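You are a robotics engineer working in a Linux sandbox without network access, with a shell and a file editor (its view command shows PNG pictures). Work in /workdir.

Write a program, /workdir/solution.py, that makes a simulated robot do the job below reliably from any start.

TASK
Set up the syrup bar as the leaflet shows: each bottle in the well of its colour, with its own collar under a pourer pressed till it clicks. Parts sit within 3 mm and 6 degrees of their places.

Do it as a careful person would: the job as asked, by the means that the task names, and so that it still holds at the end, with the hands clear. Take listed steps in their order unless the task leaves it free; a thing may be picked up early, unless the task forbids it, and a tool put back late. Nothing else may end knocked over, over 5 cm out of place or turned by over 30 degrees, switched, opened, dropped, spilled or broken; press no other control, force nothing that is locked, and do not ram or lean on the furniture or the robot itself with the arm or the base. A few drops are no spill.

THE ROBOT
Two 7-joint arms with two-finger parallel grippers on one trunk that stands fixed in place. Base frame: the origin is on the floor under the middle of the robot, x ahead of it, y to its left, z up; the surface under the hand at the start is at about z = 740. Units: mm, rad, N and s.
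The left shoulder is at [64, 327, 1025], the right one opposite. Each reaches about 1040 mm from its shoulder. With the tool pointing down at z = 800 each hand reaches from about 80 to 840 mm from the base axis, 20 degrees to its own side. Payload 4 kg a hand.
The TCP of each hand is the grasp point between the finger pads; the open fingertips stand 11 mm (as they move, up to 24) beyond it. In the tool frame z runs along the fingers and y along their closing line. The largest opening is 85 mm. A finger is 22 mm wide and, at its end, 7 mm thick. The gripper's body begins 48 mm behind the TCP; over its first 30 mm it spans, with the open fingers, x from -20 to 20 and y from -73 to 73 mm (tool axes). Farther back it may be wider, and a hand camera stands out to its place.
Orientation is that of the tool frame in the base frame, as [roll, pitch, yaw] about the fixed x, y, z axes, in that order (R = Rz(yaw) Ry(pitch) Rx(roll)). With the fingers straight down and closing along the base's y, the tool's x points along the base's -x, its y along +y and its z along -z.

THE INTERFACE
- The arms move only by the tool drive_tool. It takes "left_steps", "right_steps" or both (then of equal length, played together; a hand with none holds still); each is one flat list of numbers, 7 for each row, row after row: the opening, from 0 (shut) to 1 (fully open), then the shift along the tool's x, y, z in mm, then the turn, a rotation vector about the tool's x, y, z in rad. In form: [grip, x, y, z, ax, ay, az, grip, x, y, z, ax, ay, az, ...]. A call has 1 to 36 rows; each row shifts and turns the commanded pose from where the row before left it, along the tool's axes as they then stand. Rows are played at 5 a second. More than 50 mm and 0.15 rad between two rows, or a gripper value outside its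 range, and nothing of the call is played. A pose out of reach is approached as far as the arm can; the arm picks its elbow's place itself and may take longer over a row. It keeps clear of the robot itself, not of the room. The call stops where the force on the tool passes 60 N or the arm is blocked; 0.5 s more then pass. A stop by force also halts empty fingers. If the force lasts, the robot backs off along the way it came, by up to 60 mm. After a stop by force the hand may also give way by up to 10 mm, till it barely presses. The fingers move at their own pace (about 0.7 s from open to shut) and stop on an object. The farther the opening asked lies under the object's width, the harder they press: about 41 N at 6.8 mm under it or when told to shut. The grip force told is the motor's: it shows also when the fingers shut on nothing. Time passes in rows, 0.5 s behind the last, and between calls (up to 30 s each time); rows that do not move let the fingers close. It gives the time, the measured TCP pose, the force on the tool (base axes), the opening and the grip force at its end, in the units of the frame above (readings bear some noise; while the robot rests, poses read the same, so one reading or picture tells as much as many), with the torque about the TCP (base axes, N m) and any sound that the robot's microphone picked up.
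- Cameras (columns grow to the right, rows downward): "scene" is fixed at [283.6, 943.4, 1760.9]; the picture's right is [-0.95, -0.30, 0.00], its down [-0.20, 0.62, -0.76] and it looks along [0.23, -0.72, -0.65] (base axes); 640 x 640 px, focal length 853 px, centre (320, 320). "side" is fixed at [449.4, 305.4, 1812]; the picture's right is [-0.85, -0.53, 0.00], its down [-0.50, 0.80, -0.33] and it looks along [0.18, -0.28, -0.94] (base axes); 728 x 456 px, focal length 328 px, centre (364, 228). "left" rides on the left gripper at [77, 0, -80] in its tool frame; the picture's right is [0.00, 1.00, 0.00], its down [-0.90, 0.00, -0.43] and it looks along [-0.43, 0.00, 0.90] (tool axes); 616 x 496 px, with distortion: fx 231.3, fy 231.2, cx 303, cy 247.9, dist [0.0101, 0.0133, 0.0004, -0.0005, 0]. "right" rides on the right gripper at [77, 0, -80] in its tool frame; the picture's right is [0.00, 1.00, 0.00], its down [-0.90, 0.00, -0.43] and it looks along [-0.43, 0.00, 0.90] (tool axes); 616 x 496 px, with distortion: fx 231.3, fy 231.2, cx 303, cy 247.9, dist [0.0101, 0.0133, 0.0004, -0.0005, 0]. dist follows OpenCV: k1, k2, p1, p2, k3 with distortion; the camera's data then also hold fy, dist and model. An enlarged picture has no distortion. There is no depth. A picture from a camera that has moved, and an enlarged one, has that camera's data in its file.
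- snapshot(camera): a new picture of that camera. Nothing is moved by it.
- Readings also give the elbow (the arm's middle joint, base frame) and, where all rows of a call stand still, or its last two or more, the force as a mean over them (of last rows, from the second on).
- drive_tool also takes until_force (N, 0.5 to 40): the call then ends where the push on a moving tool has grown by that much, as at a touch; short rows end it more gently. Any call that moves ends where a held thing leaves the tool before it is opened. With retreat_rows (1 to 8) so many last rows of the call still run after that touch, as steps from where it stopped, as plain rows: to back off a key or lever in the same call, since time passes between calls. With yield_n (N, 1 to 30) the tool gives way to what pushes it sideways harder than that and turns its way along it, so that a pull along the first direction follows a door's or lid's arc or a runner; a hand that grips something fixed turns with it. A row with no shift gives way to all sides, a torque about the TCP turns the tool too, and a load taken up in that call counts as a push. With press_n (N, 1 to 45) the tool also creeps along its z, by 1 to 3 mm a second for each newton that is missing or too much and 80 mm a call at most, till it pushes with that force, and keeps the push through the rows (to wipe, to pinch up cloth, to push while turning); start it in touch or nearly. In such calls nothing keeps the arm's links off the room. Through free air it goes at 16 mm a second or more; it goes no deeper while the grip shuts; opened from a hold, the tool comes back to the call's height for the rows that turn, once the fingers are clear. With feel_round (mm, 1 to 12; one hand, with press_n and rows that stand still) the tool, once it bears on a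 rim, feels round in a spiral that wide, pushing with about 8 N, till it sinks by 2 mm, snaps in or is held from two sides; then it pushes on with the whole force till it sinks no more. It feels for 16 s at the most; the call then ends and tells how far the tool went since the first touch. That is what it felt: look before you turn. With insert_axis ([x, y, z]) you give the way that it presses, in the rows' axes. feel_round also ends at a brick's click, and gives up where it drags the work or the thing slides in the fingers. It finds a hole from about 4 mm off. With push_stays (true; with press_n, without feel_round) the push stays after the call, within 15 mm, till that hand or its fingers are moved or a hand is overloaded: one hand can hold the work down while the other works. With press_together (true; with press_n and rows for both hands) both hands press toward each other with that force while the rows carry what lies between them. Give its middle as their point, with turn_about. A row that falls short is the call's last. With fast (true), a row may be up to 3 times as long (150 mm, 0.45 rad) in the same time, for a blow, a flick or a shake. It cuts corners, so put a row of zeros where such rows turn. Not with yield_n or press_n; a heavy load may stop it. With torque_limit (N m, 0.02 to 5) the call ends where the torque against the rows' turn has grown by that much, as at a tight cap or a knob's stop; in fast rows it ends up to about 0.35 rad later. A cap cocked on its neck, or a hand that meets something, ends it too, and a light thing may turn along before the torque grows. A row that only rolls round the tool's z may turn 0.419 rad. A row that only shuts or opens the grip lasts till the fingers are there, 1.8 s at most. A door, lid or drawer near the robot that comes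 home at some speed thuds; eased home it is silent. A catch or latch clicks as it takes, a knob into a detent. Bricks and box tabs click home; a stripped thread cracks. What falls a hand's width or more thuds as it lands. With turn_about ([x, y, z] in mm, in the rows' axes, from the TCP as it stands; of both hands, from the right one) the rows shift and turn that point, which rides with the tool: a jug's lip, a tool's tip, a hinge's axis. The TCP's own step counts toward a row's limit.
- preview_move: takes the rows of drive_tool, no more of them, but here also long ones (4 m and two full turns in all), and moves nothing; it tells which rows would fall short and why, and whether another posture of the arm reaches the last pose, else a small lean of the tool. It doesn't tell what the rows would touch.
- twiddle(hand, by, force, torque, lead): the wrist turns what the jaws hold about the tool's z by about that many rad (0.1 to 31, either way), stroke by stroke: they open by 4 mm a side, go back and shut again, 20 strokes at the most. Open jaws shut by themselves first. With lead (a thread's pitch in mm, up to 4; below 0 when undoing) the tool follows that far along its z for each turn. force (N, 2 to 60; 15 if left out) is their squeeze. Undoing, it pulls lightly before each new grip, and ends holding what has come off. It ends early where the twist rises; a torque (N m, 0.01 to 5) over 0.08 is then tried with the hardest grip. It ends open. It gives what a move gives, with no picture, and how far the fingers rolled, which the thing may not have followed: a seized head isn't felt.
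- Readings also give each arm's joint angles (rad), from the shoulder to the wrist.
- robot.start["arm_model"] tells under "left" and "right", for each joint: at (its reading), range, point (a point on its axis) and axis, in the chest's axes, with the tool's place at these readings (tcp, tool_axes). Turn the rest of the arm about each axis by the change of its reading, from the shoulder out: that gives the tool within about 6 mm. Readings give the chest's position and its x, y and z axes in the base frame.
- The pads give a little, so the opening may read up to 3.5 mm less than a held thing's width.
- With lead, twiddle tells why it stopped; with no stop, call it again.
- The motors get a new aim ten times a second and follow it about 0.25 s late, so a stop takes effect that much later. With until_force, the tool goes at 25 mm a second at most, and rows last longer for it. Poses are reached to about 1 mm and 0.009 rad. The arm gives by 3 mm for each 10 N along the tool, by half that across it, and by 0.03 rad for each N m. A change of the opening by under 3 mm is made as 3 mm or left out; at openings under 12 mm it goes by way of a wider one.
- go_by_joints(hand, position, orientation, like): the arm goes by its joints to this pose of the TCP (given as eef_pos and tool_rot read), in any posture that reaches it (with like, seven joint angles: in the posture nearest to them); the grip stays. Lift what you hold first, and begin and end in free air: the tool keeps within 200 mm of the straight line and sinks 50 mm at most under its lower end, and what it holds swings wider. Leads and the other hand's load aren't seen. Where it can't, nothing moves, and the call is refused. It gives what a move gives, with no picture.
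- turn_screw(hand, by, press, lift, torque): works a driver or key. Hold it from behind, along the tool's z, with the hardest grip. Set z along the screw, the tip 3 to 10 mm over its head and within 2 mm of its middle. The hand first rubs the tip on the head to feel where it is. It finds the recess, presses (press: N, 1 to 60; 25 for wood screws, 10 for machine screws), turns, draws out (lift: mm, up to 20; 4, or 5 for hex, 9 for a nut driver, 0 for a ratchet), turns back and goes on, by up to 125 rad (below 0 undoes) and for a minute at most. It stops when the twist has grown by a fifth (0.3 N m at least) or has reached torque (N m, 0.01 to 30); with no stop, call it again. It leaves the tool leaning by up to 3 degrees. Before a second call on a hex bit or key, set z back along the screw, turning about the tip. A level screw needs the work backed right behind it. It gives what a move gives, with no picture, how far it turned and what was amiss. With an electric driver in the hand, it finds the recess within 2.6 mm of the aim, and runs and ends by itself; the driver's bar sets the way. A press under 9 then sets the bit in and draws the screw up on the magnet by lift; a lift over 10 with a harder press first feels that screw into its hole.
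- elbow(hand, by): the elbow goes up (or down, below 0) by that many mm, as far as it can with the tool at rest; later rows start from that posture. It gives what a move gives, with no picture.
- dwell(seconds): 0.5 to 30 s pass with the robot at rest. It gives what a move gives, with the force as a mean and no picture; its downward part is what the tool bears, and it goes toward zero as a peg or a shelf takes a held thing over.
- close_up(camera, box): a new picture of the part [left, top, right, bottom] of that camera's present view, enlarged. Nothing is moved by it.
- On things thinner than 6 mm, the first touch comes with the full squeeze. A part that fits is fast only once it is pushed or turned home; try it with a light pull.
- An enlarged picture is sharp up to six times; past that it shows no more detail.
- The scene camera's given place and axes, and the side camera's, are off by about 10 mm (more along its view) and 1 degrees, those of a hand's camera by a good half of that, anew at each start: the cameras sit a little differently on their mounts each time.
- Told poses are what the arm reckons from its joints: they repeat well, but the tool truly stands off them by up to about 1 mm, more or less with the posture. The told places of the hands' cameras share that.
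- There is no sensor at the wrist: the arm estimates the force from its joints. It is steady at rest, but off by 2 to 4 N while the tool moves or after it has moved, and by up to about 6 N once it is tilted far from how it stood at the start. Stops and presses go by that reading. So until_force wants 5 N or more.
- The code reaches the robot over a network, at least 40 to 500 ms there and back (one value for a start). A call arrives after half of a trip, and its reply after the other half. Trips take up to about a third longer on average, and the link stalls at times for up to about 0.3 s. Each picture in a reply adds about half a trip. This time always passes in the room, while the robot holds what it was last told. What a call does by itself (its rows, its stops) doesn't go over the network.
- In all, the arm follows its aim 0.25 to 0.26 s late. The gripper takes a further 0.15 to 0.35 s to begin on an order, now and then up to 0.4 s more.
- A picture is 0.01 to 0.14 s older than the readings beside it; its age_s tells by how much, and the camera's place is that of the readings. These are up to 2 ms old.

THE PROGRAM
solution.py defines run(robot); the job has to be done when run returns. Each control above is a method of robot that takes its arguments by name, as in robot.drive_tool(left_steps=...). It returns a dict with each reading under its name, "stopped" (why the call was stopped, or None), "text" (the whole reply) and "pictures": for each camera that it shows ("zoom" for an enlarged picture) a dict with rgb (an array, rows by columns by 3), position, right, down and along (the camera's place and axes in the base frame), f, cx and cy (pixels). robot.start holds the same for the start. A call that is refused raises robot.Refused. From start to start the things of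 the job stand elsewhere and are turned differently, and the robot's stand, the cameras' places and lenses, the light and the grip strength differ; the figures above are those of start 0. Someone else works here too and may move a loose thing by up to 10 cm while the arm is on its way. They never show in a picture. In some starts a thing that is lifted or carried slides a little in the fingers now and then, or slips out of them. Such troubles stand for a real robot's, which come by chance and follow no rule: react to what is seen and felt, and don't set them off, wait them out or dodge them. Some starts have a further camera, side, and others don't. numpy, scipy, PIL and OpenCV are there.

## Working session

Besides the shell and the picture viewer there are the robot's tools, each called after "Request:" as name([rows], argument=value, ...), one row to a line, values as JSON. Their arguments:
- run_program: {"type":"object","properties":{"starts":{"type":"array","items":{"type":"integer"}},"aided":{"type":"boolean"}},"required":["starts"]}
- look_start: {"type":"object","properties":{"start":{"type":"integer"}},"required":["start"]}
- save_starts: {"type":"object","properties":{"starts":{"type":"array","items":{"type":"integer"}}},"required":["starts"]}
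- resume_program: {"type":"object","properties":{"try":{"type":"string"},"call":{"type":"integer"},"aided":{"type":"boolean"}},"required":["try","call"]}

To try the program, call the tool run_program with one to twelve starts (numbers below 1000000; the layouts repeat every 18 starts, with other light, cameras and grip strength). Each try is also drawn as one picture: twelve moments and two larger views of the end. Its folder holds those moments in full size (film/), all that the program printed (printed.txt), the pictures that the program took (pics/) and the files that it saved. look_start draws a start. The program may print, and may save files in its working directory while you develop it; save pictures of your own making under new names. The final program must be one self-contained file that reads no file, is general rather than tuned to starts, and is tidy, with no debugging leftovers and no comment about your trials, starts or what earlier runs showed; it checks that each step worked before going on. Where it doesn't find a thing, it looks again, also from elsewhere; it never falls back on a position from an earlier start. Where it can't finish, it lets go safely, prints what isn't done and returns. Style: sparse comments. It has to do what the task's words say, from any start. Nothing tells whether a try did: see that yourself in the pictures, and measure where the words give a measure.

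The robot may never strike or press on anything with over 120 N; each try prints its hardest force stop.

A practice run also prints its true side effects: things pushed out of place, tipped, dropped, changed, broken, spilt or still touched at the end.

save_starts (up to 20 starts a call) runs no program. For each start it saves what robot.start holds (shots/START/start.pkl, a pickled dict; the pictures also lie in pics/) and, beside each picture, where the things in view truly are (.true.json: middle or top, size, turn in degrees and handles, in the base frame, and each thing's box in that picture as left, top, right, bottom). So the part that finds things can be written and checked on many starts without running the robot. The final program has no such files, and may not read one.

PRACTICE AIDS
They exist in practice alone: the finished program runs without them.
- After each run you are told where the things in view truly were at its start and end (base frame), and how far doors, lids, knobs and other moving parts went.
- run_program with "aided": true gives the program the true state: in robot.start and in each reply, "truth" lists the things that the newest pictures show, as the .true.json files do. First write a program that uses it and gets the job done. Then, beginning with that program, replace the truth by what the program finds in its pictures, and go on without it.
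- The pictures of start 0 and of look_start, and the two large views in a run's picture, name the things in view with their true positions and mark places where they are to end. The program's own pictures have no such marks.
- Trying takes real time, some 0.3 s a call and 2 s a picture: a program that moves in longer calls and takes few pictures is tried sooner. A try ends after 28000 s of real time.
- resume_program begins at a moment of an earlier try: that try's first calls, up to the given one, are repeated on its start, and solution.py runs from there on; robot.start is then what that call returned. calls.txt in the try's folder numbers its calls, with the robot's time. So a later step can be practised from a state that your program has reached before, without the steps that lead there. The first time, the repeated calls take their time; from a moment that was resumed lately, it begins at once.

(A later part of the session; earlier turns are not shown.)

```bash
cd /workdir; cat src/b_see.py
```

```text
CAMERA_AT = np.array([77.0, 0.0, -80.0])
CAMERA_AXES = np.array([[0, 1, 0], [-1, 0, 0], [0, 0, 1]]) @ turn("y", 25.5)


# Hue range in degrees and least saturation, once the table's colour is balanced.
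HUES = {"red": (-8, 18, 0.36), "yellow": (41, 66, 0.45), "green": (88, 148, 0.25), "purple": (250, 310, 0.18),
        "blue": (196, 235, 0.2), "teal": (153, 192, 0.3), "pink": (318, 352, 0.33), "wood": (18, 40, 0.4)}


class Eye:
    """What is learnt about one hand camera: its offset on the mount and its colour gains."""

    def __init__(self):
        self.mount = np.zeros(6)
        self.gain = np.ones(3)


class View:
    def __init__(self, picture, eye, tool, gap):
        self.rgb, self.eye, self.tool, self.gap = picture["rgb"], eye, tool, gap
        self.f = picture["f"]
        self.centre = np.array([picture["cx"], picture["cy"]]) - 0.5
        self.place, self.axes = apply(tool, CAMERA_AT), CAMERA_AXES @ tool[:3, :3].T
        self.size = np.array(self.rgb.shape[1::-1])
        self.maps = {}

    def camera(self):
        mount = self.eye.mount
        return self.place + mount[:3] @ self.axes, cv2.Rodrigues(mount[3:])[0] @ self.axes

    def project(self, points):
        place, axes = self.camera()
        q = (points - place) @ axes.T
        return q[..., :2] / np.maximum(q[..., 2:], 5.0) * self.f + self.centre

    def faces(self, point):
        return dot(point - self.place, self.axes[2]) > 40

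    def scale(self, points):
        place, axes = self.camera()
        return self.f / np.maximum((points - place) @ axes[2], 5.0)

    def gradient(self, points, normal):
        """Pixels that each point's image goes along its normal for a mm's shift along x, y and z."""
        uv = self.project(points)
        return np.stack([dot(self.project(points + 0.01 * e) - uv, normal) * 100 for e in np.eye(3)], -1)

    def across(self, points, tangent, side):
        """Image normals of edges that run along tangent, pointing toward side."""
        uv = self.project(points)
        normal = unit(self.project(points + 0.1 * tangent) - uv)[:, ::-1] * [1, -1]
        return normal * np.sign(dot(self.project(points + 0.1 * side) - uv, normal))[:, None]

    def sample(self, image, points):
        """The image's values where these points show, NaN outside of it."""
        uv = self.project(points).astype(np.float32)
        flat = uv.reshape(-1, uv.shape[-2], 2) if uv.ndim > 2 else uv[None]
        out = cv2.remap(image, flat, None, cv2.INTER_LINEAR, borderValue=(np.nan,) * 4)
        return out.reshape(uv.shape[:-1] + image.shape[2:])

    def cover(self, hulls, margin):
        """The pixels that these convex bodies cover, each widened by the margin in mm."""
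        mask = np.zeros(self.rgb.shape[:2], np.uint8)
        place, axes = self.camera()
        for points in hulls:
            if ((points - place) @ axes[2]).max() > 10:
                hull = cv2.convexHull(self.project(points).clip(-2e4, 2e4).astype(np.int32))
                cv2.fillConvexPoly(mask, hull, 1)
                cv2.polylines(mask, [hull], True, 1, int(2 * margin * np.median(self.scale(points)) + 1))
        return mask > 0

    def map(self, name):
        """The balanced picture, a mix of its channels, a mask, or how much each pixel looks like the named stuff."""
        if name not in self.maps:
            self.maps[name] = self.make_map(name)
        return self.maps[name]

    def make_map(self, name):
        if name == "rgb":
            return cv2.GaussianBlur(self.rgb * self.eye.gain.astype(np.float32), (0, 0), 0.6)
        if isinstance(name, tuple):
            return self.map("rgb") @ np.float32(name)
        if name == "hsv":
            return cv2.cvtColor(self.map("rgb"), cv2.COLOR_RGB2HSV)
        if name == "hand":
            return self.cover([apply(self.tool, hull) for hull in finger_hulls(self.gap)], 1.2)
        if name == "edges":
            return edge_distances(cv2.GaussianBlur(np.sqrt(self.map("rgb")), (0, 0), 1.1))
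        hue, sat, val = cv2.split(self.map("hsv"))
        if name == "dark":
            return ramp(val, 0.62, 0.42) * ramp(sat, 0.45, 0.3)
        if name == "steel":
            return ramp(sat, 0.19, 0.11)
        if name == "straws":
            pink, teal = (cv2.GaussianBlur(ramp(abs(hue - middle), 32, 24) * ramp(sat, 0.12, 0.22), (0, 0), self.f / 45)
                          for middle in (326, 160))
            return ramp(np.minimum(pink, teal), 0.01, 0.09)
        low, high, least = HUES[name]
        if name in ("yellow", "wood"):
            hue = hue + 10 * ramp(sat, 0.66, 0.78)
        off = abs((hue - (low + high) / 2 + 180) % 360 - 180) - (high - low) / 2
        return ramp(off, 2.5, -2.5) * ramp(sat, least - 0.06, least + 0.06) * ramp(val, 0.1, 0.2)


def edge_distances(image):
    """For each of twelve directions, every pixel's distance to the nearest edge that faces that way."""
    dx, dy = (cv2.Sobel(image, cv2.CV_32F, *order) * 1000 for order in ((1, 0), (0, 1)))
    edge = cv2.Canny(dx.astype(np.int16), dy.astype(np.int16), 22, 40, L2gradient=True) > 0
    facing = np.arctan2((2 * dx * dy).sum(-1), (dx * dx - dy * dy).sum(-1))
    return np.array([cv2.distanceTransform(np.uint8(~edge | (np.cos(facing - k * np.pi / 6) < 0.8)), cv2.DIST_L2, 5)
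                     for k in range(12)])


def ramp(value, zero, one):
    return np.clip((value - zero) / (one - zero), 0, 1)


def finger_hulls(gap):
    """Convex bodies in the tool frame that make up the fingers and the palm."""
    half, tip = gap / 2, tip_reach(gap)
    hulls = [box((-20, 20), (-38, 38), (-50, -70))]
    for side in (1, -1):
        hulls += [hull * [1, side, 1] for hull in (
            np.vstack([box((-11, 8.5), (half, half + 7.5), (tip,)), box((-11, 11), (half, half + 7.5), (tip - 38,))]),
            box((-8, 8), (half + 5, half + 13.5), (tip - 6, tip - 40)),
            np.vstack([box((-9, 9), (half + 3, half + 17), (tip - 30,)),
                       box((-10, 10), (half, half + 29), (tip - 41, tip - 55))]),
            np.vstack([box((-20, 20), (half - 1, half + 14), (tip - 37,)), box((-20, 20), (4, 22), (-62,))]),
            np.vstack([box((-12, 12), (half + 10, half + 29), (tip - 43,)), box((-12, 12), (45, 70), (-75,))]))]
    return hulls


def grid(xs, ys, z):
    x, y = np.meshgrid(xs, ys, indexing="ij")
    return np.stack([x, y, np.full(x.shape, float(z))], -1)


def balance(views):
    """Sets a camera's gains so that the table top shows in its true colour at brightness 1."""
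    points = grid(np.arange(340, 860, 8.0), np.arange(-500, 500, 8.0), TABLE)
    seen = np.vstack([v.sample(v.rgb.astype(np.float32), points).reshape(-1, 3) for v in views])
    seen = seen[np.isfinite(seen[:, 0])]
    seen = seen[(seen.min(1) > 0.55 * seen.max(1)) & (seen[:, 1] > 60) & (seen.max(1) < 250)]
    level = np.median(seen[:, 1])
    views[0].eye.gain = np.array([1.05, 1, 0.8]) / np.median(seen / seen[:, 1:2], 0) / level


def find_edges(image, uv, normal, reach):
    """Offset along each normal to the steepest rise of the image, with that slope and the value past it."""
    steps = np.arange(-reach - 2, reach + 2.1, 0.5)
    at = uv[:, None] + normal[:, None] * steps[:, None]
    line = map_coordinates(image, [at[..., 1], at[..., 0]], order=1, cval=np.nan)
    slope = gaussian_filter1d(line, 2, axis=1, order=1)
    slope[~np.isfinite(line).all(1)] = 0
    rows = np.arange(len(uv))
    best = slope[:, 4:-4].argmax(1) + 4
    before, peak, after = (slope[rows, best + d] for d in (-1, 0, 1))
    fine = 0.25 * (before - after) / np.minimum(before - 2 * peak + after, -1e-9)
    peak = np.where((peak >= before) & (peak >= after), peak, 0)
    return steps[best] + fine.clip(-0.5, 0.5), peak, line[rows, best + 4]


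def rack_edges():
    """Points on the edges of the rack's top, each with the direction toward the teal side."""
    circle = ring(1, 0, 40)
    points = [circle * 25.68 + [*at, 0] for at in WELLS] + [circle[::2] * 7.41 + [*at, 0] for at in HOLES]
    inward = [circle] * 6 + [circle[::2]] * 2
    for a, b, count, way in (((RACK_BACK, -215), (RACK_BACK, 215), 40, (-1, 0)),
                             ((RACK_FRONT, -215), (RACK_FRONT, 215), 40, (1, 0)),
                             ((-55, RACK_END), (65, RACK_END), 14, (0, -1)),
                             ((-55, -RACK_END), (65, -RACK_END), 14, (0, 1))):
        points.append(np.linspace([*a, 0], [*b, 0], count))
        inward.append(np.tile([*way, 0], (count, 1)))
    return np.vstack(points) + UP * RACK_TOP, np.vstack(inward)


def fingertip_edges(gap):
    """Points on the fingertips' outline in the tool frame, with each edge's direction and its outer side."""
    points, tangent, side = [], [], []
    tip, half = tip_reach(gap), gap / 2 - 0.12
    for s in (1, -1):
        for a, b, out in (((8.45, half + 1.5, tip), (8.45, half + 5, tip), (1, 0, 1)),
                          ((8, half, tip), (-8, half, tip), (0, -1, 0)),
                          ((-11, half, tip - 3), (-11, half, tip - 25), (0, -1, 0))):
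            line = np.linspace(a, b, 8) * [1, s, 1]
            points.append(line)
            tangent.append(np.tile(unit(line[-1] - line[0]), (8, 1)))
            side.append(np.tile(np.multiply(out, [1, s, 1]), (8, 1)))
    return np.vstack(points), np.vstack(tangent), np.vstack(side)


def calibrate(views, rack):
    """Fits the rack's pose and the cameras' mounts to the edges of the rack and of the fingertips."""
    points, inward = rack_edges()
    eyes = list({id(v.eye): v.eye for v in views}.values())
    rack = rack.copy()
    wobble = np.zeros((len(views), 6))
    spread = np.r_[50, 50, 10, 1, np.tile([8, 8, 8, 0.015, 0.015, 0.015], len(eyes)),
                   np.tile([0.4, 0.4, 0.4, 0.001, 0.001, 0.001], len(views))]
    for reach in (22, 16, 12, 8, 6, 4, 3, 2, 1.5, 1.5):
        frame = pose(turn("z", rack[3]), rack[:3])
        blocks = []
        for k, view in enumerate(views):
            place, axes = view.camera()
            rgb = view.map("rgb")
            world, way = apply(frame, points), inward @ frame[:3, :3].T
            world += wobble[k, :3] + np.cross(wobble[k, 3:], world - place)
            sets = [(world, np.cross(way, UP), way, rgb[..., 1] - 0.8 * rgb[..., 0], 0.01, 0.28)]
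            if reach < 10:
                tips, tangent, side = fingertip_edges(view.gap)
                rot = view.tool[:3, :3].T
                sets.append((apply(view.tool, tips), tangent @ rot, side @ rot, rgb[..., 1], 0.04, 0.55))
            for on_finger, (at, tangent, side, image, least_slope, least_past) in enumerate(sets):
                normal, scale = view.across(at, tangent, side), view.scale(at)
                offset, slope, past = find_edges(image, view.project(at), normal, max(3, int(reach * np.median(scale))))
                ok = (slope > least_slope) & (past > least_past)
                at, g = at[ok], view.gradient(at[ok], normal[ok])
                spin = np.cross(at - place, g)
                jac = np.zeros((len(at), len(spread)))
                jac[:, 4 + 6 * eyes.index(view.eye):][:, :6] = np.c_[-g @ axes.T, spin @ axes.T]
                if not on_finger:
                    jac[:, :4] = np.c_[g, np.cross(at - rack[:3], g)[:, 2]]
                    jac[:, 4 + 6 * (len(eyes) + k):][:, :6] = np.c_[g, spin]
                blocks.append((jac, offset[ok], np.maximum(reach / 4 * scale[ok], 0.5)))
        jac, offset, sigma = (np.concatenate(part) for part in zip(*blocks))
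        held = np.r_[0, 0, rack[2] - TABLE, 0, np.concatenate([eye.mount for eye in eyes]), wobble.ravel()]
        step, rest = solve(jac, offset, sigma, held, spread)
        rack += step[:4] * [1, 1, 1, 180 / np.pi]
        for k, eye in enumerate(eyes):
            eye.mount = eye.mount + step[4 + 6 * k:][:6]
        wobble += step[4 + 6 * len(eyes):].reshape(-1, 6)
    return pose(turn("z", rack[3]), rack[:3]), np.mean(abs(rest) < 1)


def solve(jac, offset, sigma, held, spread):
    """A robust Gauss-Newton step for parameters that now lie at held, with a prior of that spread about zero."""
    rest = offset
    for _ in range(6):
        weighed = jac.T / (sigma ** 2 + rest ** 2) / 4
        step = np.linalg.solve(weighed @ jac + np.diag(spread ** -2.0), weighed @ offset - held / spread ** 2)
        rest = offset - jac @ step
    return step, rest
```

```bash
cd /workdir; cat src/c_parts.py
```

```text
# Weights on red, green and blue that rise from the table (or from white) into each stuff.
CONTRAST = {"red": (0.75, -0.55, -0.3), "yellow": (0.42, 0.25, -0.87), "green": (-0.62, 0.77, -0.15),
            "purple": (0.05, -0.66, 0.76), "blue": (-0.6, 0.0, 0.79), "pink": (0.66, -0.75, 0.07),
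            "wood": (0.7, -0.17, -0.7), "teal": (-0.8, 1.0, 0.0), "dark": (-0.15, -0.15, -0.1), "bright": (0.2, 0.2, 0.2)}
LYING = turn("y", 90)


def marks(stuff, weight, points):
    return [(stuff, weight / len(points), point) for point in np.asarray(points, float)]


def flat(xs, ys, z):
    return box(xs, ys, (z,))


class Rest:
    """A way for a thing to rest on the table, with the marks that it then shows around its origin."""

    def __init__(self, marks, rot=np.eye(3), height=0.0, yaws=(0,)):
        self.marks, self.frame, self.yaws = marks, pose(rot, (0, 0, height)), yaws


class Part:
    """A loose thing. Its frame has the origin under its middle and z up, as it stands in the finished bar."""

    def __init__(self, kind, colour=None):
        self.kind, self.colour = kind, colour
        self.name = f"{colour} {kind}" if colour else kind
        self.frame, self.circles, self.misses = None, [], 0
        self.placed = self.sure = self.clicked = False
        around = range(0, 360, 10)
        if kind == "bottle":
            self.pieces = [(colour, lathe((23, 0), (24.8, 2), (24.8, 52))), ("plain", lathe((25, 51), (25, 85))),
                           (colour, lathe((24.8, 85), (24.8, 96), (24, 105), (22, 112), (19, 118), (16, 122))),
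                           ("plain", lathe((11.8, 122), (11.8, 146), (10.9, 148)))]
            self.circles = [(colour, 8.9, 148.0), ("plain", 10.9, 148.0)]
            self.solids = [(25, 0, 122), (12, 122, 148)]
            self.rests = [
                Rest(marks(colour, 0.4, ring(10, 20, 4)) + marks(colour, 0.6, ring(16, 104, 8))
                     + marks(colour, -0.4, ring(42, 112, 8))),
                Rest(marks(colour, 1, flat((8, 20, 90, 102, 112), (-13, 0, 13), 28))
                     + marks(colour, -0.5, flat((10, 60, 110), (-40, 40), 24))
                     + marks(colour, -0.4, flat((-20, 136), (0,), 24)), LYING, 25, around)]
        elif kind == "collar":
            self.pieces = [(colour, lathe((17.5, 0), (18, 0.6), (18, 11.4), (17.5, 12)))]
            self.circles = [(colour, 17.6, 12.0), (colour, -12.8, 12.0)]
            self.solids = [(18, 0, 12)]
            self.rests = [
                Rest(marks(colour, 1, ring(15.3, 8, 12)) + marks(colour, -0.8, ring(26, 8, 12))
                     + marks(colour, -0.2, ring(2, 8, 2))),
                Rest(marks(colour, 1, flat((3, 9), (-13, -5, 5, 13), 20))
                     + marks(colour, -0.9, flat((-10, 22), (-10, 0, 10), 20)), LYING, 18, range(0, 180, 10))]
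        elif kind == "pourer":
            self.pieces = [("dark", lathe((15.2, 0), (15.7, 0.6), (15.7, 17.3), (12, 19.5))),
                           ("plain", lathe((3.9, 24), (2.4, 48)))]
            self.circles = [("plain", 2.4, 48.0), ("plain", 12.2, 0.0), ("plain", 15.2, 0.0)]
            self.solids = [(16, 0, 20), (5, 20, 48)]
            self.rests = [
                Rest(marks("dark", 0.75, flat((3, 9, 15), (-11, 0, 11), 16))
                     + marks("steel", 0.4, flat((29, 34, 39, 44), (0,), 16))
                     + marks("dark", -0.3, flat((-11, 30), (-11, 11), 16))
                     + marks("dark", -0.3, flat((3, 15), (-24, 24), 16))
                     + marks("steel", -0.3, flat((34, 44), (-10, 10), 16)), LYING, 16, around),
                Rest(marks("dark", 0.75, ring(12, 12, 10)) + marks("steel", 0.3, box((0,), (0,), (32, 44)))
                     + marks("dark", -0.7, ring(24, 12, 10)))]
        elif kind == "cup":
            self.pieces = [("plain", lathe((25, 0), (25, 86))), (None, lathe((18, 86), (19, 120)))]
            self.circles = [("dark", 22.8, 86.0), ("plain", 25.0, 86.0)]
            self.solids = [(25, 0, 86), (20, 86, 120)]
            self.rests = [
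                Rest(marks("straws", 0.7, ring(8, 108, 6)) + marks("dark", 0.7, ring(19, 86, 10))
                     + marks("dark", -0.3, ring(30, 86, 10)) + marks("straws", -0.5, ring(50, 108, 8))),
                Rest(marks("straws", 0.7, flat((98, 110), (-8, 8), 28))
                     + marks("steel", 0.4, flat((10, 40, 70), (-12, 12), 28))
                     + marks("steel", -0.4, flat((10, 40, 70), (-38, 38), 28))
                     + marks("straws", -0.3, flat((40, 160), (0,), 28)), LYING, 25, around)]
        elif kind == "post":
            self.pieces = [("wood", lathe((6, 0), (7, 1), (7, 190))), ("plain", lathe((4, 190), (4, 203), (2, 207.9)))]
            self.circles = [("bright", 2.0, 208.0), ("plain", 7.0, 190.0)]
            self.solids = [(7, 0, 190), (4, 190, 208)]
            self.rests = [
                Rest([]),
                Rest(marks("wood", 0.9, flat(range(6, 190, 20), (0,), 8)) + marks("steel", 0.2, [(200, 0, 8)])
                     + marks("wood", -0.5, flat((20, 100, 180), (-16, 16), 8))
                     + marks("wood", -0.3, flat((-12, 206), (0,), 8)), LYING, 7, range(0, 360, 3))]
        elif kind == "sign":
            self.pieces = [("pink", box((-156, 156), (-4, 4), (0, 50)))] + [
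                ("pink", box((132 * s, 156 * s), (-14, 14), (0, 16))) for s in (1, -1)]
            self.solids = []
            ends = (-148, -130, -110, 110, 130, 148)
            self.rests = [
                Rest(marks("pink", 1, box(ends, (0,), (12, 44))) + marks("pink", -0.5, flat(ends, (-20, 20), 52))
                     + marks("pink", -0.4, flat((-172, 172), (0,), 28)), yaws=range(0, 180, 2))]
        elif kind == "block":
            self.pieces = [("wood", box((-60, 60), (-25, 25), (0, BLOCK_TOP)))]
            self.rests = [
                Rest(marks("wood", 1, flat((-52, -12, 12, 52), (-18, 0, 18), BLOCK_TOP))
                     + marks("wood", -0.6, flat((-50, 0, 50), (-42, 42), BLOCK_TOP))
                     + marks("wood", -0.4, flat((-76, 76), (-15, 15), BLOCK_TOP)), yaws=range(0, 180, 3))]

    @property
    def rest(self):
        return min(self.rests, key=lambda rest: 0 if self.frame is None else abs(rest.frame[2, 2] - self.frame[2, 2]))

    def hulls(self, frame=None):
        return [apply(self.frame if frame is None else frame, points) for _, points in self.pieces]

    def middle(self, frame=None):
        return np.vstack(self.hulls(frame)).mean(0)

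    def edges(self, view, frame):
        """Runs of edge points: each with its normals into the stuff, the stuff, and the pixels that hide it."""
        hulls = self.hulls(frame)
        far = [np.linalg.norm(hull.mean(0) - view.place) for hull in hulls]
        for k, ((stuff, _), world) in enumerate(zip(self.pieces, hulls)):
            if stuff is None:
                continue
            uv = view.project(world)
            order = cv2.convexHull(uv.astype(np.float32), returnPoints=False).ravel()
            order = np.r_[order, order[0]]
            sides = np.diff(uv[order], axis=0)
            length = np.r_[0, np.cumsum(np.linalg.norm(np.diff(world[order], axis=0), axis=1) + 1e-6)]
            at = np.linspace(0, length[-1], int(np.clip(length[-1] / 2, 24, 160)), endpoint=False) + 0.5
            points = np.stack([np.interp(at, length, world[order, d]) for d in range(3)], -1)
            normal = unit(sides[np.searchsorted(length, at) - 1])[:, ::-1] * [1, -1]
            normal *= np.sign(dot(uv.mean(0) - view.project(points), normal))[:, None]
            nearer = [hull for j, hull in enumerate(hulls) if j != k and (far[j] < far[k] or self.kind == "sign")]
            yield points, normal, stuff, view.cover(nearer, 0.7)
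        for stuff, radius, z in self.circles:
            if dot(view.place - apply(frame, [0, 0, z]), frame[:3, 2]) * (1 if z else -1) > 15:
                count = int(12 + 3 * abs(radius))
                points = apply(frame, ring(abs(radius), z, count))
                out = ring(np.sign(radius), 0, count) @ frame[:3, :3].T
                above = [hull for hull, (_, own) in zip(hulls, self.pieces) if own[:, 2].min() >= z > 0]
                yield points, view.across(points, np.cross(out, frame[:3, 2]), -out), stuff, view.cover(above, 0)


class Rack:
    @staticmethod
    def edges(view, frame):
        points, inward = rack_edges()
        points, inward = apply(frame, points), inward @ frame[:3, :3].T
        yield points, view.across(points, np.cross(inward, UP), inward), "teal", False


RACK_REST = Rest(marks("teal", 1, flat((-30, 34, 64), range(-216, 217, 72), RACK_TOP))
                 + marks("teal", -0.5, flat((-90, 100), range(-200, 201, 80), RACK_TOP))
                 + marks("teal", -0.5, flat((-30, 50), (-260, 260), RACK_TOP)), yaws=range(-30, 31, 2))
LEAFLET_LEAN = pose(turn("y", 29))
LEAFLET_REST = Rest(
    marks("teal", 1, apply(LEAFLET_LEAN, box((0,), (-14, -26, -172, -184), (58, 68))))
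    + marks("teal", 0.5, apply(LEAFLET_LEAN, box((0,), (-43, -71, -100, -128, -156), (36, 54))))
    + marks("teal", -0.5, apply(LEAFLET_LEAN, box((0,), (-20, -100, -180), (6, 86))))
    + marks("teal", -0.3, apply(LEAFLET_LEAN, box((0,), (8, -202), (30, 60))))
    + marks("steel", 0.3, apply(LEAFLET_LEAN, box((0,), (20, 185, -175), (95, 130)))), yaws=range(-24, 25, 3))


def search(views, rest, region, step, table, hidden=(), count=1):
    """The likeliest frames of a thing that rests so within the region, each with its score."""
    pad = int(max(np.linalg.norm(point[:2]) for _, _, point in rest.marks) / step) + 1
    nx, ny = int((region[1] - region[0]) / step) + 1, int((region[3] - region[2]) / step) + 1
    xs, ys = region[0] + step * np.arange(-pad, nx + pad), region[2] + step * np.arange(-pad, ny + pad)
    masks = [view.map("hand") | view.cover(hidden, 1.5) for view in views]
    weights = np.array([(view.f / np.linalg.norm(grid(xs, ys, table) - view.place, axis=-1)) ** 2 for view in views])
    layers = {}
    for stuff, z in {(stuff, round(point[2])) for stuff, _, point in rest.marks}:
        seen = np.array([view.sample(np.where(mask, np.float32("nan"), view.map(stuff)), grid(xs, ys, table + z))
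                         for view, mask in zip(views, masks)])
        total = (weights * np.isfinite(seen)).sum(0) + 0.01 * (len(views) - 1) + 1e-6
        layers[stuff, z] = (np.nansum(weights * seen, 0) / total).astype(np.float32)
    best, best_yaw = np.full((nx, ny), -9.0), np.zeros((nx, ny))
    for yaw in rest.yaws:
        score, rot = np.zeros((nx, ny), np.float32), turn("z", yaw)
        for stuff, weight, point in rest.marks:
            i, j = np.round((rot @ point)[:2] / step).astype(int) + pad
            score += weight * layers[stuff, round(point[2])][i:i + nx, j:j + ny]
        best_yaw[score > best] = yaw
        best = np.maximum(best, score)
    found = []
    for _ in range(count):
        i, j = np.unravel_index(cv2.blur(best, (3, 3)).argmax(), best.shape)
        found.append((pose(turn("z", best_yaw[i, j]), (xs[i + pad], ys[j + pad], table)) @ rest.frame, best[i, j]))
        cv2.circle(best, (int(j), int(i)), int(16 / step), -9.0, -1)
    return found


def outline(view, thing, frame, masked, floor=0.0):
    """Points on the edges that the thing shows in this view, with normals into the stuff and its name."""
    shown = []
    for points, normal, stuff, covered in thing.edges(view, frame):
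        free = (view.sample((~(covered | masked)).astype(np.float32), points) > 0.99) & (points[:, 2] > floor)
        if free.any():
            shown.append((points[free], normal[free], stuff))
    return shown


def fit(views, thing, frame, twists, reaches=(5, 3, 1.5, 1), hidden=(), floor=0.0):
    """Moves the frame along the twists till the thing's edges lie on the pictures' edges.

    Each twist is a shift and a turn about the frame's origin, as large as one may expect. Returns the
    frame and the share of the thing's outline that the pictures bear out, NaN if hardly any of it shows.
    """
    twists, held, share = np.asarray(twists, float), np.zeros(len(twists)), 0.0
    views = [view for view in views if view.faces(frame[:3, 3])]
    masks = [view.map("hand") | view.cover(hidden, 1.5) for view in views]
    for reach in reaches:
        blocks, total = [], 0
        for view, masked in zip(views, masks):
            for points, normal, stuff in outline(view, thing, frame, masked, floor):
                if stuff == "plain":
                    continue
                scale = view.scale(points)
                offset, slope, _ = find_edges(view.map(CONTRAST[stuff]), view.project(points), normal,
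                                              int(reach * np.median(scale) + 1.5))
                ok = slope > 0.005 / max(1, view.f / 600)
                g = view.gradient(points, normal)
                jac = np.c_[g, np.cross(points - frame[:3, 3], g)] @ twists.T
                blocks.append((jac[ok], offset[ok], np.maximum(reach / 4 * scale[ok], 0.5),
                               np.maximum(0.7 * scale[ok], 1.0)))
                total += len(points)
        if total < 12:
            return frame, np.nan
        jac, offset, sigma, near = (np.concatenate(column) for column in zip(*blocks))
        step, rest = solve(jac, offset, sigma, held, np.ones(len(twists)))
        held += step
        move = step @ twists
        frame = pose(cv2.Rodrigues(move[3:])[0] @ frame[:3, :3], frame[:3, 3] + move[:3])
        share = (abs(rest) < near).sum() / total
    return frame, share


def match(view, thing, frame, twists, hidden=(), floor=0.0, pivot=None):
    """Like fit, for one close view: tries many poses and goes by the edges' directions, not their colours."""
    runs = outline(view, thing, frame, view.map("hand") | view.cover(hidden, 1.5), floor)
    if sum(len(run[0]) for run in runs) < 12:
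        return frame, np.nan
    points, normal = (np.concatenate([run[k] for run in runs]) for k in (0, 1))
    facing = np.round(np.arctan2(normal[:, 1], normal[:, 0]) * 12 / np.pi).astype(int) % 12
    scale, pivot = view.scale(points), frame[:3, 3] if pivot is None else pivot
    random, best = np.random.default_rng(0), np.zeros((1, len(twists)))
    for spread, blur in ((1.2, 1.2), (0.4, 0.7), (0.15, 0.5), (0.06, 0.5), (0.02, 0.5)):
        tried = np.vstack([best, np.repeat(best, 1500 // len(best), 0)])
        tried[len(best):] += random.normal(0, spread, tried[len(best):].shape)
        moves = tried @ twists
        motions = pose(Rotation.from_rotvec(moves[:, 3:]).as_matrix(), pivot + moves[:, :3]) @ pose(pos=-pivot)
        u, v = np.moveaxis(view.project(apply(motions, points)).round().clip(0, view.size - 1).astype(int), -1, 0)
        off = view.map("edges")[facing, v, u] / np.maximum(blur * scale, 1.5)
        share = np.exp(-0.5 * off ** 2).mean(1)
        order = np.argsort(0.01 * (tried ** 2).sum(1) - share)
        best = tried[order[:15]]
    return motions[order[0]] @ frame, share[order[0]]


def table_twists(rest, spread=6.0):
    return np.diag([1, 1, 0, 0, 0, 1 / 40])[[0, 1, 5][:2 + (len(rest.yaws) > 1)]] * spread


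def sightings(views, part, rest, region, table, hidden, count, step=3.0):
    """Frames that the part may have in this rest, each with how well the pictures bear it out, the best first."""
    found = []
    for frame, score in search(views, rest, region, step, table, hidden, count):
        if score > 0.15:
            reaches = (9, 5, 3, 1.5, 1) if part.kind in ("bottle", "block", "cup") else (5, 3, 1.5, 1)
            frame, share = fit(views, part, frame, table_twists(rest), reaches, hidden)
            found.append((np.sqrt(score * np.nan_to_num(share)), frame))
    found.sort(key=lambda sighting: -sighting[0])
    return [(quality, frame) for k, (quality, frame) in enumerate(found)
            if all(np.linalg.norm((frame - other)[:3, 3]) > 25 for _, other in found[:k])]
```

```bash
cd /workdir; cat src/d_plan.py
```

```text
UPPER_ARM, FOREARM, WRIST = 420.0, 314.0, 310.0
FULL_REACH = 727.0
WIDE = 85.0


def attitude(azimuth, tilt, roll=0.0):
    """Tool axes with the camera toward the azimuth and the fingers tilted from straight down toward the camera."""
    return turn("z", azimuth) @ turn("x", roll) @ turn("y", np.negative(tilt)) @ np.diag([1.0, -1, -1])


def attitude_angles(frame):
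    x, y, z = frame[:3, :3].T
    azimuth = np.arctan2(y[0], -y[1])
    ahead = np.array([np.cos(azimuth), np.sin(azimuth), 0])
    return np.degrees([azimuth, np.arctan2(z @ ahead, x @ ahead), np.arcsin(-y[2])])


def posture(shoulder, tools):
    """With the elbow up: shoulder-to-wrist distance, wrist and elbow points, and the three wrist angles."""
    z = tools[..., :3, 2]
    wrist = tools[..., :3, 3] - WRIST * z
    span = np.linalg.norm(wrist - shoulder, axis=-1, keepdims=True)
    out = (wrist - shoulder) / span
    up = unit(UP - out * out[..., 2:])
    foot = (UPPER_ARM ** 2 - FOREARM ** 2 + span ** 2) / (2 * span)
    elbow = shoulder + foot * out + np.sqrt(np.maximum(UPPER_ARM ** 2 - foot ** 2, 0)) * up
    fore = unit(wrist - elbow)
    hinge = unit(np.cross(fore, z))
    swing = lambda a, b, axis: np.degrees(np.arctan2(dot(np.cross(a, b), axis), dot(a, b)))
    return (span[..., 0], wrist, elbow, swing(np.cross(up, out), hinge, fore), swing(fore, z, hinge),
            swing(hinge, -tools[..., :3, 1], z))


def strain(shoulder, tools):
    """How awkward these tool poses are for the arm; infinite where they are out of its range."""
    span, _, _, twist, bend, roll = posture(shoulder, tools)
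    cost = (ramp(span, 690, FULL_REACH) + ramp(span, 400, 300) + 1.5 * ramp(bend, 35, 10) + ramp(bend, 98, 113)
            + ramp(abs(twist), 90, 140) + ramp(abs(roll), 120, 160) + abs(roll) / 400)
    out = (span > FULL_REACH) | (span < 300) | (bend < 10) | (bend > 113) | (abs(twist) > 140) | (abs(roll) > 160)
    return np.where(out, np.inf, cost)


def hand_spheres(gap):
    """Centres and radii, in the tool frame, of spheres that fill out the hand."""
    half, tip = gap / 2, tip_reach(gap)
    finger = ([(x, half + 3.6, tip - back, 3.6) for x in (-7.4, 0, 7.4) for back in (3.6, 11, 20, 30)]
              + [(x, half + 9.5, tip - back, 4) for x in (-4, 4) for back in (10, 18, 26)]
              + [(0, half + 12, tip - 35, 10), (0, half + 20, tip - 48, 12), (0, 56, -74, 14), (0, 38, -88, 15),
                 (0, (half + 78) / 2, (tip - 122) / 2, 12), (0, 18, -69, 21), (56, 24, -151, 26)]
              + [(x, y, z, 7) for x in (-13, 13) for y, z in ((half + 9, tip - 43), ((half + 22) / 2, tip / 2 - 52))])
    body = ([(0, 0, -98, 38), (78, 0, -102, 24), (52, 0, -114, 14), (56, 0, -151, 26), (-44, 0, -94, 18),
             (-44, 0, -112, 18)] + [(0, 0, z, 48) for z in range(-140, -330, -35)])
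    return np.vstack([finger, np.multiply(finger, [1, -1, 1, 1]), body])


class Solid:
    """A box, or a cylinder about z if a radius is given."""

    def __init__(self, frame, xs=(0, 0), ys=(0, 0), zs=(0, 0), radius=None):
        spans = np.array([xs, ys, zs] if radius is None else [(-radius, radius)] * 2 + [zs], float)
        self.frame, self.radius = frame @ pose(pos=spans.mean(1)), radius
        self.half = abs(spans[:, 1] - spans[:, 0]) / 2
        self.corners = apply(frame, box(*spans))

    def distance(self, points):
        local = (points - self.frame[:3, 3]) @ self.frame[:3, :3]
        over = abs(local) - self.half
        if self.radius is not None:
            over = np.stack([np.hypot(local[:, 0], local[:, 1]) - self.radius, over[:, 2]], -1)
        return np.linalg.norm(np.maximum(over, 0), axis=-1) + np.minimum(over.max(-1), 0)


def solids_of(part, frame=None):
    frame = part.frame if frame is None else frame
    if part.kind == "sign":
        return [Solid(frame, *zip(points.min(0), points.max(0))) for _, points in part.pieces]
    return [Solid(frame, zs=(low, high), radius=radius) for radius, low, high in part.solids]


def clearance(centres, radii, solids, most=30.0):
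    """For each set of spheres, how near it comes to any solid."""
    flat_centres = centres.reshape(-1, 3)
    flat_radii = np.broadcast_to(radii, centres.shape[:-1]).ravel()
    near = np.full(len(flat_radii), most)
    low, high = (flat_centres.T - flat_radii - most).copy(), (flat_centres.T + flat_radii + most).copy()
    for solid in solids:
        a, b = solid.corners.min(0), solid.corners.max(0)
        close = np.flatnonzero((low[2] < b[2]) & (low[0] < b[0]) & (high[0] > a[0]) & (low[1] < b[1]) & (high[1] > a[1]))
        near[close] = np.minimum(near[close], solid.distance(flat_centres[close]) - flat_radii[close])
    return near.reshape(centres.shape[:-1]).min(-1)


def arm_spheres(shoulder, tools, gap):
    hand = hand_spheres(gap)
    _, wrist, elbow, *_ = posture(shoulder, tools)
    fore = wrist[:, None] + (elbow - wrist)[:, None] * np.array([0.2, 0.45, 0.7])[:, None]
    return np.concatenate([apply(tools, hand[:, :3]), fore], 1), np.r_[hand[:, 3], 55, 60, 65]


class Grasp:
    """The tool's pose in a part's frame: the part's point `at` lies `deep` behind the fingertips."""

    def __init__(self, width, tilt, at, deep, aside=0.0, cost=0.0, final=True, along=0.0):
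        rot = attitude(0, tilt)
        self.width, self.cost, self.final = width, cost, final
        self.point = np.array([along, 0, at], float)
        self.frame = pose(rot, self.point - rot @ [-aside * np.sign(tilt), 0, tip_reach(width) - deep])


def from_top(width, at, floor, tilts, aside=0.0, **more):
    """Grasps along a standing part whose lowest finger corner stays at the floor height."""
    grasps = []
    for tilt in tilts:
        sin, cos = abs(np.sin(np.radians(tilt))), np.cos(np.radians(tilt))
        shift = aside * min(1, abs(tilt) / 25)
        cost = abs(tilt - 5) / 60 + abs(more.get("along", 0)) / 60
        grasps.append(Grasp(width, tilt, at, (at - floor - (11 - shift) * sin) / cos, shift, cost, **more))
    return grasps


def from_side(width, at, depth, tilts, cost=0.0, final=True, floor=-np.inf):
    """Grasps across a lying part that reach this deep past its axis, and along it not below the floor."""
    grasps = []
    for tilt in tilts:
        sin, cos = np.sin(np.radians(tilt)), np.cos(np.radians(tilt))
        deep = (depth - 11 * abs(cos)) / sin
        for side in (1, -1):
            grasps.append(Grasp(width, tilt * side, max(at, floor + deep * cos + 11 * sin), deep,
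                                cost=cost + abs(tilt - 50) / 120, final=final and tilt <= 90))
    return grasps


def grasps_for(part, frame):
    standing = frame[2, 2] > 0.7
    leans = (-30, -20, -10, 0, 10, 20, 28, 35, 42, 50)
    sides = (35, 45, 55, 65, 78, 90, 105, 120, 135)
    if part.kind == "bottle":
        return from_top(24, 138, 124, leans) if standing else from_side(50, 60, 20, sides, final=False)
    if part.kind == "collar":
        return from_top(36, 6, 1.3, leans, aside=5) if standing else from_side(36, 7, 15, sides, floor=1)
    if part.kind == "cup":
        return from_top(50, 79, 66, leans) if standing else from_side(50, 55, 20, sides)
    if part.kind == "post":
        return from_top(14, 182, 165, leans + (-42,)) if standing else from_side(14, 170, 5.5, sides[1:6]) + [
            Grasp(14, tilt * side, 176, 1.5, -8, cost=0.5) for tilt in (50, 65) for side in (1, -1)]
    if part.kind == "sign":
        return [grasp for along in (0, 40, -40, 80, -80)
                for grasp in from_top(8, 41, 25, leans + (-42, 57), along=along)]
    if standing:
        return from_top(31.5, 10, 1.5, leans, aside=3)
    return (from_side(31.5, 9, 14, sides, floor=0.5) + from_side(31.5, 9, 9, sides[3:], 0.6, floor=0.5)
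            + from_side(7.5, 35, 12, sides, 0.8, False) + from_side(7.5, 35, 7, sides[4:7], 1.0, False))


def twins(part, frame):
    """The frames that the part may be said to have, by its symmetry."""
    frames = frame @ pose(turn("z", np.array([0, 180]) if part.kind == "sign" else np.arange(0, 360, 12)))
    if part.kind == "collar" and frame[2, 2] < 0.7:
        frames = np.concatenate([frames, frames @ pose(turn("x", 180), (0, 0, 12))])
    return frames


def rate(shoulder, tools, gaps, solids, table, rise):
    """Cost and finger opening for coming straight down from rise above each of these tool poses."""
    cost = strain(shoulder, tools) + strain(shoulder, shifted(tools, UP * rise)).clip(0, None) * 0.3
    cost[tools[:, 2, 2] > -0.15] = np.inf
    best, opening = np.full(len(tools), np.inf), np.zeros(len(tools))
    ok = np.flatnonzero(np.isfinite(cost))
    for k, gap in enumerate(gaps):
        if len(ok):
            centres, radii = arm_spheres(shoulder, tools[ok], gap)
            over_table = (centres[..., 2] - radii - table)
            room = np.minimum(clearance(centres, radii, solids), np.where(radii > 5, over_table - 4, 99).min(-1))
            room = np.minimum(room, clearance(centres + UP * 14, radii, solids))
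            extra = np.where((room < 1.5) | (over_table.min(-1) < 0.8), np.inf, 2 * ramp(room, 14, 1.5) ** 2 + 0.5 * k)
            opening[ok] = np.where(extra < best[ok], gap, opening[ok])
            best[ok] = np.minimum(best[ok], extra)
            ok = ok[extra > 0.5 * (k + 1)]
    return cost + best, opening


def eased(length, speed):
    """Shares of a way of this length at which rows end: short steps at both ends, speed at most between."""
    marks = [0.0]
    while marks[-1] < length or len(marks) < 2:
        marks.append(marks[-1] + min(speed, 14 + 0.7 * marks[-1], 12 + 0.45 * (length - marks[-1])))
    return np.array(marks[1:]) / marks[-1]


def line(start, end, speed=45.0):
    swing = Rotation.from_matrix(start[:3, :3].T @ end[:3, :3]).as_rotvec()
    way = end[:3, 3] - start[:3, 3]
    share = eased(max(np.linalg.norm(way), 350 * np.linalg.norm(swing)), speed)[:, None]
    return pose(start[:3, :3] @ Rotation.from_rotvec(share * swing).as_matrix(), start[:3, 3] + share * way)


def route(shoulder, start, end, gap, solids, table, load=None, keep_tilt=False):
    """Tool poses from start to end over everything on the table, or None. load: carried points, tool frame."""
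    first, last = attitude_angles(start), attitude_angles(end)
    last[0] = first[0] + (last[0] - first[0] + 180) % 360 - 180
    other = last - [360 * np.sign(last[0] - first[0] + 1e-9), 0, 0]
    body = hand_spheres(gap)
    if load is not None:
        body = np.vstack([body, np.c_[load, np.zeros(len(load))]])
    hang = [(frame[2, 3] - apply(frame, body[:, :3])[:, 2] + body[:, 3]).max() for frame in (start, end)]
    apart = np.linalg.norm((end - start)[:2, 3])
    near_by = apart + 3 * angle_between(start, end) < 60
    best = (-np.inf, None)
    for height in (0,) * int(near_by) + (175, 215, 255, 300, 350):
        for goal, dip in [(g, d) for g in (last, other) for d in ((0,) if keep_tilt else (0, 0.5, 1))]:
            a, b = (shifted(f, UP * max(0, table + height + h - f[2, 3])) for f, h in zip((start, end), hang))
            sweep = np.linalg.norm(goal - first) + dip * (abs(first[1]) + abs(goal[1]))
            share = eased(max(np.linalg.norm((b - a)[:3, 3]), 6.2 * sweep), 45 if load is None else 38)[:, None]
            angles = first + share * (goal - first)
            angles[:, 1:] *= 1 - dip * np.sin(np.pi * share)
            legs = [pose(attitude(*angles.T), a[:3, 3] + share * (b - a)[:3, 3])]
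            legs = [line(start, a, 40)] * int(a[2, 3] > start[2, 3]) + legs + [line(b, end, 40)] * int(b[2, 3] > end[2, 3])
            tools = np.concatenate([start[None]] + legs)
            limit = max(712, *posture(shoulder, np.array([start, end]))[0])
            out = posture(shoulder, tools)[1] - shoulder
            spare = np.linalg.norm(out[:, :2], axis=1) - np.sqrt(np.maximum(limit ** 2 - out[:, 2] ** 2, 0))
            tools[:, :2, 3] -= unit(out[:, :2]) * np.maximum(spare, 0)[:, None]
            span, _, _, twist, bend, roll = posture(shoulder, tools)
            if (span[1:].min() < 280 or bend[1:].min() < min(10, bend[0]) or bend[1:].max() > max(114, bend[0])
                    or abs(np.diff(roll)).max() > 60 or abs(np.diff(twist)).max() > 60 or abs(roll[1:]).max() > 168):
                continue
            dense = np.concatenate([tools[1:], (tools[1:] + tools[:-1]) / 2])
            centres, radii = arm_spheres(shoulder, dense, gap)
            if load is not None:
                centres, radii = np.concatenate([centres, apply(dense, load)], 1), np.r_[radii, np.zeros(len(load))]
            off = np.min([np.linalg.norm((dense - f)[:, :2, 3], axis=1) + 2 * angle_between(dense, f)
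                          for f in (start, end)], 0)
            room = np.minimum(clearance(centres, radii, solids), (centres[..., 2] - radii).min(-1) - table + 2)
            slack = (room - np.minimum(22, 0.4 * off)).min()
            if slack >= 0:
                return tools[1:]
            if room.min() > 0 and slack > max(best[0], -10):
                best = (slack, tools[1:])
    return best[1]
```

```bash
cd /workdir; cat src/e_job.py
```

```text
class Failure(Exception):
    pass


class Link:
    """The robot's controls, with the newest readings and the count of clicks heard."""

    def __init__(self, robot):
        self.robot, self.reading, self.clicks = robot, robot.start, 0

    def call(self, control, **arguments):
        reply = getattr(self.robot, control)(**arguments)
        STATE["calls"] += 1  #dev
        if "left_eef_pos" in reply:
            self.reading = reply
        self.clicks += sum(row.startswith("heard") and ("snap" in row or "click" in row)
                           for row in reply["text"].splitlines())
        return reply


class Arm:
    def __init__(self, link, name):
        self.link, self.name, self.side = link, name, 1 if name == "left" else -1
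        start = link.reading
        self.shoulder = np.array([60.0, 330.0 * self.side, 0]) + start["chest position"]
        self.eye, self.opening, self.aim = Eye(), 1.0, self.tool
        self.rest = pose(attitude(15 * self.side, 12), (400, 490 * self.side, 1130))

    def read(self, what):
        return self.link.reading[f"{self.name}_{what}"]

    @property
    def tool(self):
        return pose(Rotation.from_euler("xyz", self.read("tool_rot")).as_matrix(), self.read("eef_pos"))

    @property
    def gap(self):
        return self.read("finger_gap")

    def rows(self, tools, split=True):
        rows, at = [], self.aim
        for tool in tools:
            step = np.linalg.inv(at) @ tool
            count = int(max(np.linalg.norm(step[:3, 3]) / 49, np.radians(angle_between(at, tool)) / 0.147)) + 1
            swing = Rotation.from_matrix(step[:3, :3]).as_rotvec() / (count if split else 1)
            for k in range(count if split else 1):
                shift = Rotation.from_rotvec(-k * swing).apply(step[:3, 3]) / (count if split else 1)
                rows.append([self.opening, *shift, *swing])
            at = tool
        return np.array(rows)

    def drive(self, tools, **options):
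        """Plays these tool poses. Returns why the arm stopped early, or None."""
        rows = self.rows(tools)
        for first in range(0, len(rows), 36):
            reply = self.link.call("drive_tool", **{f"{self.name}_steps": rows[first:first + 36].ravel().tolist()},
                                   **options)
            if reply["stopped"]:
                break
        tool, aim = self.tool, tools[-1]
        astray = np.linalg.norm((tool - aim)[:3, 3]) > 2.5 or angle_between(tool, aim) > 0.7
        trust = 1.0 if reply["stopped"] or astray else 0.25
        swing = Rotation.from_matrix(aim[:3, :3].T @ tool[:3, :3]).as_rotvec()
        self.aim = pose(aim[:3, :3] @ cv2.Rodrigues(trust * swing)[0], (aim + trust * (tool - aim))[:3, 3])
        log(" ", self.name, len(rows), options, "at", tool[:3, 3], attitude_angles(tool).round(1), "err", (tool - aim)[:3, 3], "F", self.read("contact_force"), "gap", self.gap, "q", np.degrees(self.read("joint angles")).round(), notes(reply))  #dev
        return reply["stopped"]

    def move(self, tool, speed=45.0):
        return self.drive([*line(self.aim, tool, speed), tool])

    def creep(self, tool, force, step=5.0):
        """Moves slowly and stops at a touch. Returns whether it touched."""
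        count = int(np.linalg.norm((tool - self.aim)[:3, 3]) / step) + 1
        way = [pose(tool[:3, :3], at) for at in np.linspace(self.aim[:3, 3], tool[:3, 3], count + 1)[1:]]
        return self.drive(way, until_force=force) is not None

    def press(self, force, rows, **options):
        self.drive([self.aim] * rows, press_n=force, insert_axis=(-self.aim[2, :3]).tolist(), **options)
        self.aim = self.tool

    def rise(self, tool):
        """Goes up to the pose, also where a push has left the commanded pose below the measured one."""
        for _ in range(3):
            if self.move(tool, 30) or self.tool[2, 3] > tool[2, 3] - 2.5:
                break

    def open_to(self, gap):
        self.opening = float(np.clip(gap / WIDE, 0, 1))
        return self.drive([self.aim] * 2)

    def holds(self, width):
        return self.read("grasp_force") > 5 and width - 4.5 < self.gap < width + 2.5

    def reaches(self, tools):
        tools = tools[np.unique(np.linspace(0, len(tools) - 1, 36).round().astype(int))]
        try:
            reply = self.link.call("preview_move", **{f"{self.name}_steps": self.rows(tools, False).ravel().tolist()})
        except self.link.robot.Refused:
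            return False
        if "every row is in reach" not in reply["text"]: log("  preview:", reply["text"][:260])  #dev
        return "every row is in reach" in reply["text"]

    def unwind(self):
        """Goes to the resting pose in the plain elbow-up posture."""
        self.move(shifted(self.aim, UP * max(0, 1110 - self.aim[2, 3])))
        if self.aim[0, 3] > 560:
            self.move(pose(self.aim[:3, :3], (520, self.aim[1, 3], 1130)))
        self.link.call("go_by_joints", hand=self.name, position=self.rest[:3, 3].tolist(), like=[0, 0.2, 0, 1.7, 0, 0.9, 0],
                       orientation=Rotation.from_matrix(self.rest[:3, :3]).as_euler("xyz").tolist())
        self.aim = self.tool

    def look(self, points=None):
        """A picture of the whole view, or an enlarged one around these points."""
        width, height = CAMERA_SIZE
        frame = [0, 0, width, height]
        if points is not None:
            tool = self.tool
            raw = View({"rgb": np.zeros((height, width, 3)), **CAMERA_LENS}, self.eye, tool, self.gap)
            uv = raw.project(points).clip(0, CAMERA_SIZE)
            half = np.clip((np.ptp(uv, axis=0) / CAMERA_SIZE).max() * 0.6, 1 / 10, 1 / 2) * CAMERA_SIZE
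            middle = ((uv.min(0) + uv.max(0)) / 2).clip(half, CAMERA_SIZE - half)
            frame = np.r_[middle - half, middle + half].astype(int).tolist()
        picture = self.link.call("close_up", camera=self.name, box=frame)["pictures"]["zoom"]
        view = View(picture, self.eye, self.tool, self.gap)
        keep(view)  #dev
        return view


CAMERA_SIZE = np.array([616, 496])
CAMERA_LENS = {"f": 231.3, "cx": 303.0, "cy": 247.9}
# For each kind: height of its origin in the finished bar, and how far it goes down from the first touch.
SEATS = {"bottle": (WELL_FLOOR, 29), "collar": (WELL_FLOOR + 122, 26), "pourer": (WELL_FLOOR + 137, 11),
         "cup": (WELL_FLOOR, 29), "post": (WELL_FLOOR, 29), "sign": (WELL_FLOOR + 192, 16)}
LIFT, HOVER, ABOVE = 42.0, 60.0, 15.0


class Plan:
    def __init__(self, cost, arm, grasp, pick, pick_gap, place, place_gap):
        self.cost, self.arm, self.grasp = cost, arm, grasp
        self.pick, self.pick_gap, self.place, self.place_gap = pick, pick_gap, place, place_gap


class Bench:
    """What is known of the table, and the planning over it."""

    def __init__(self, arms):
        self.arms, self.active = arms, None
        self.rack = self.leaflet = self.block = None
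        self.parts = ([Part(kind, colour) for kind in ("bottle", "collar") for colour in FLAVOURS]
                      + [Part(kind) for kind in ["pourer"] * 5 + ["cup", "post", "post", "sign"]])

    @property
    def table(self):
        return TABLE if self.rack is None else self.rack[2, 3]

    def fixtures(self):
        solids = []
        if self.rack is not None:
            solids += [Solid(self.rack, (RACK_FRONT, RACK_BACK), (-RACK_END, RACK_END), (0, RACK_TOP)),
                       Solid(self.rack, (RACK_FRONT, RACK_BACK), (-RACK_END - 16, RACK_END + 16), (0, 6))]
        if self.leaflet is not None:
            solids += [Solid(self.leaflet @ LEAFLET_LEAN, (-6, 10), (-216, 216), (0, 330)),
                       Solid(self.leaflet, (40, 200), (-216, 216), (0, 70))]
        if self.block is not None:
            solids.append(Solid(self.block, (-61, 61), (-26, 26), (0, 30)))
        return solids

    def solids(self, arm, without=None):
        idle = next(other for other in self.arms if other is not arm)
        solids = self.fixtures() + [Solid(pose(pos=idle.rest[:3, 3]), zs=(-30, 450), radius=115)]
        return solids + [solid for part in self.parts if part is not without and part.frame is not None
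                         for solid in solids_of(part)]

    def plans(self, part, source, goal, final=True, rise=None):
        """Ways to take the part at source and set it at goal, the best first."""
        grasps = [grasp for grasp in grasps_for(part, source) if grasp.final or not final]
        rise = SEATS[part.kind][1] + ABOVE if final else ABOVE
        plans = []
        for arm in self.arms:
            solids = self.solids(arm, part)
            for width in {grasp.width for grasp in grasps}:
                group = [grasp for grasp in grasps if grasp.width == width]
                ends = []
                for frame, gaps, up in ((source, (width + 18, width + 9), LIFT), (goal, (width + 12, width + 7), rise)):
                    tools = twins(part, frame)[None] @ np.array([grasp.frame for grasp in group])[:, None]
                    cost, gap = rate(arm.shoulder, tools.reshape(-1, 4, 4), gaps, solids, self.table, up)
                    ends.append((tools, cost.reshape(len(group), -1), gap.reshape(len(group), -1)))
                (picks, pick_cost, pick_gap), (places, place_cost, place_gap) = ends
                for k, grasp in enumerate(group):
                    for i in np.argsort(pick_cost[k])[:3]:
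                        for j in np.argsort(place_cost[k])[:3]:
                            cost = (pick_cost[k, i] + place_cost[k, j] + grasp.cost + 0.3 * (arm is not self.active)
                                    + angle_between(picks[k, i], places[k, j]) / 400)
                            if np.isfinite(cost):
                                plans.append(Plan(cost, arm, grasp, picks[k, i], pick_gap[k, i],
                                                  places[k, j], place_gap[k, j]))
        return sorted(plans, key=lambda plan: plan.cost)

    def stopovers(self, part):
        """Free places in easy reach where the part can be set down and taken anew."""
        spots = grid(np.arange(400, 561, 20.0), np.arange(-420, 421, 20.0), self.table + 12).reshape(-1, 3)
        solids = self.solids(self.arms[0], part)
        room = np.minimum(clearance(spots[:, None], 0.0, solids, 200.0 if part.kind == "sign" else 90.0), 999)
        cost = -room + np.linalg.norm(spots[:, :2] - (450, self.rack[1, 3]), axis=1) / 10
        for _ in range(3):
            spot = spots[cost.argmin()]
            if room[cost.argmin()] > (165 if part.kind == "sign" else 42):
                rest = part.rests[0]
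                for yaw in range(0, 180 if part.kind == "sign" else 360, 30) if len(rest.yaws) > 1 else (0,):
                    yield pose(turn("z", yaw), (spot[0], spot[1], self.table)) @ rest.frame
            cost[np.linalg.norm(spots - spot, axis=1) < 120] = np.inf

    def options(self, part, goal):
        """Pairs of a plan and where it puts the part: at the goal or, if that is too awkward, at a stopover."""
        options = [(plan.cost, plan, goal) for plan in self.plans(part, part.frame, goal)[:40]]
        if (not options or options[0][0] > 4.2) and part.kind != "post":
            for spot in self.stopovers(part):
                first = self.plans(part, part.frame, spot, final=False)
                second = self.plans(part, spot, goal) if first else []
                if second and (not options or second[0].cost < options[0][0] - 0.5 or options[0][2] is not goal):
                    options += [(1 + 0.6 * plan.cost + second[0].cost, plan, spot) for plan in first[:8]]
                    options.sort(key=lambda option: option[0])
                    if first[0].cost + second[0].cost < 6:
                        break
        return options

    def load(self, part, held):
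        """Points on the carried part, in the tool frame."""
        if part.kind == "sign":
            return apply(held, box(np.linspace(-156, 156, 14), (-12, 12), (0, 50)))
        return apply(held, np.vstack([ring(radius, z, 8) for radius, low, high in part.solids
                                      for z in np.linspace(low, high, int((high - low) / 30) + 2)]))

    def hover(self, arm, tool, least=HOVER):
        """The pose over this one from which the open hand looks."""
        tools = np.array([shifted(tool, UP * up) for up in least + np.arange(0, 150, 25)])
        out = posture(arm.shoulder, tools)[1] - arm.shoulder
        spare = np.linalg.norm(out[:, :2], axis=1) - np.sqrt(np.maximum(FULL_REACH ** 2 - out[:, 2] ** 2, 0))
        tools[:, :2, 3] -= unit(out[:, :2]) * np.maximum(spare, 0)[:, None]
        room = clearance(*arm_spheres(arm.shoulder, tools, WIDE), self.solids(arm))
        return tools[np.minimum(room, 8).argmax()]
```

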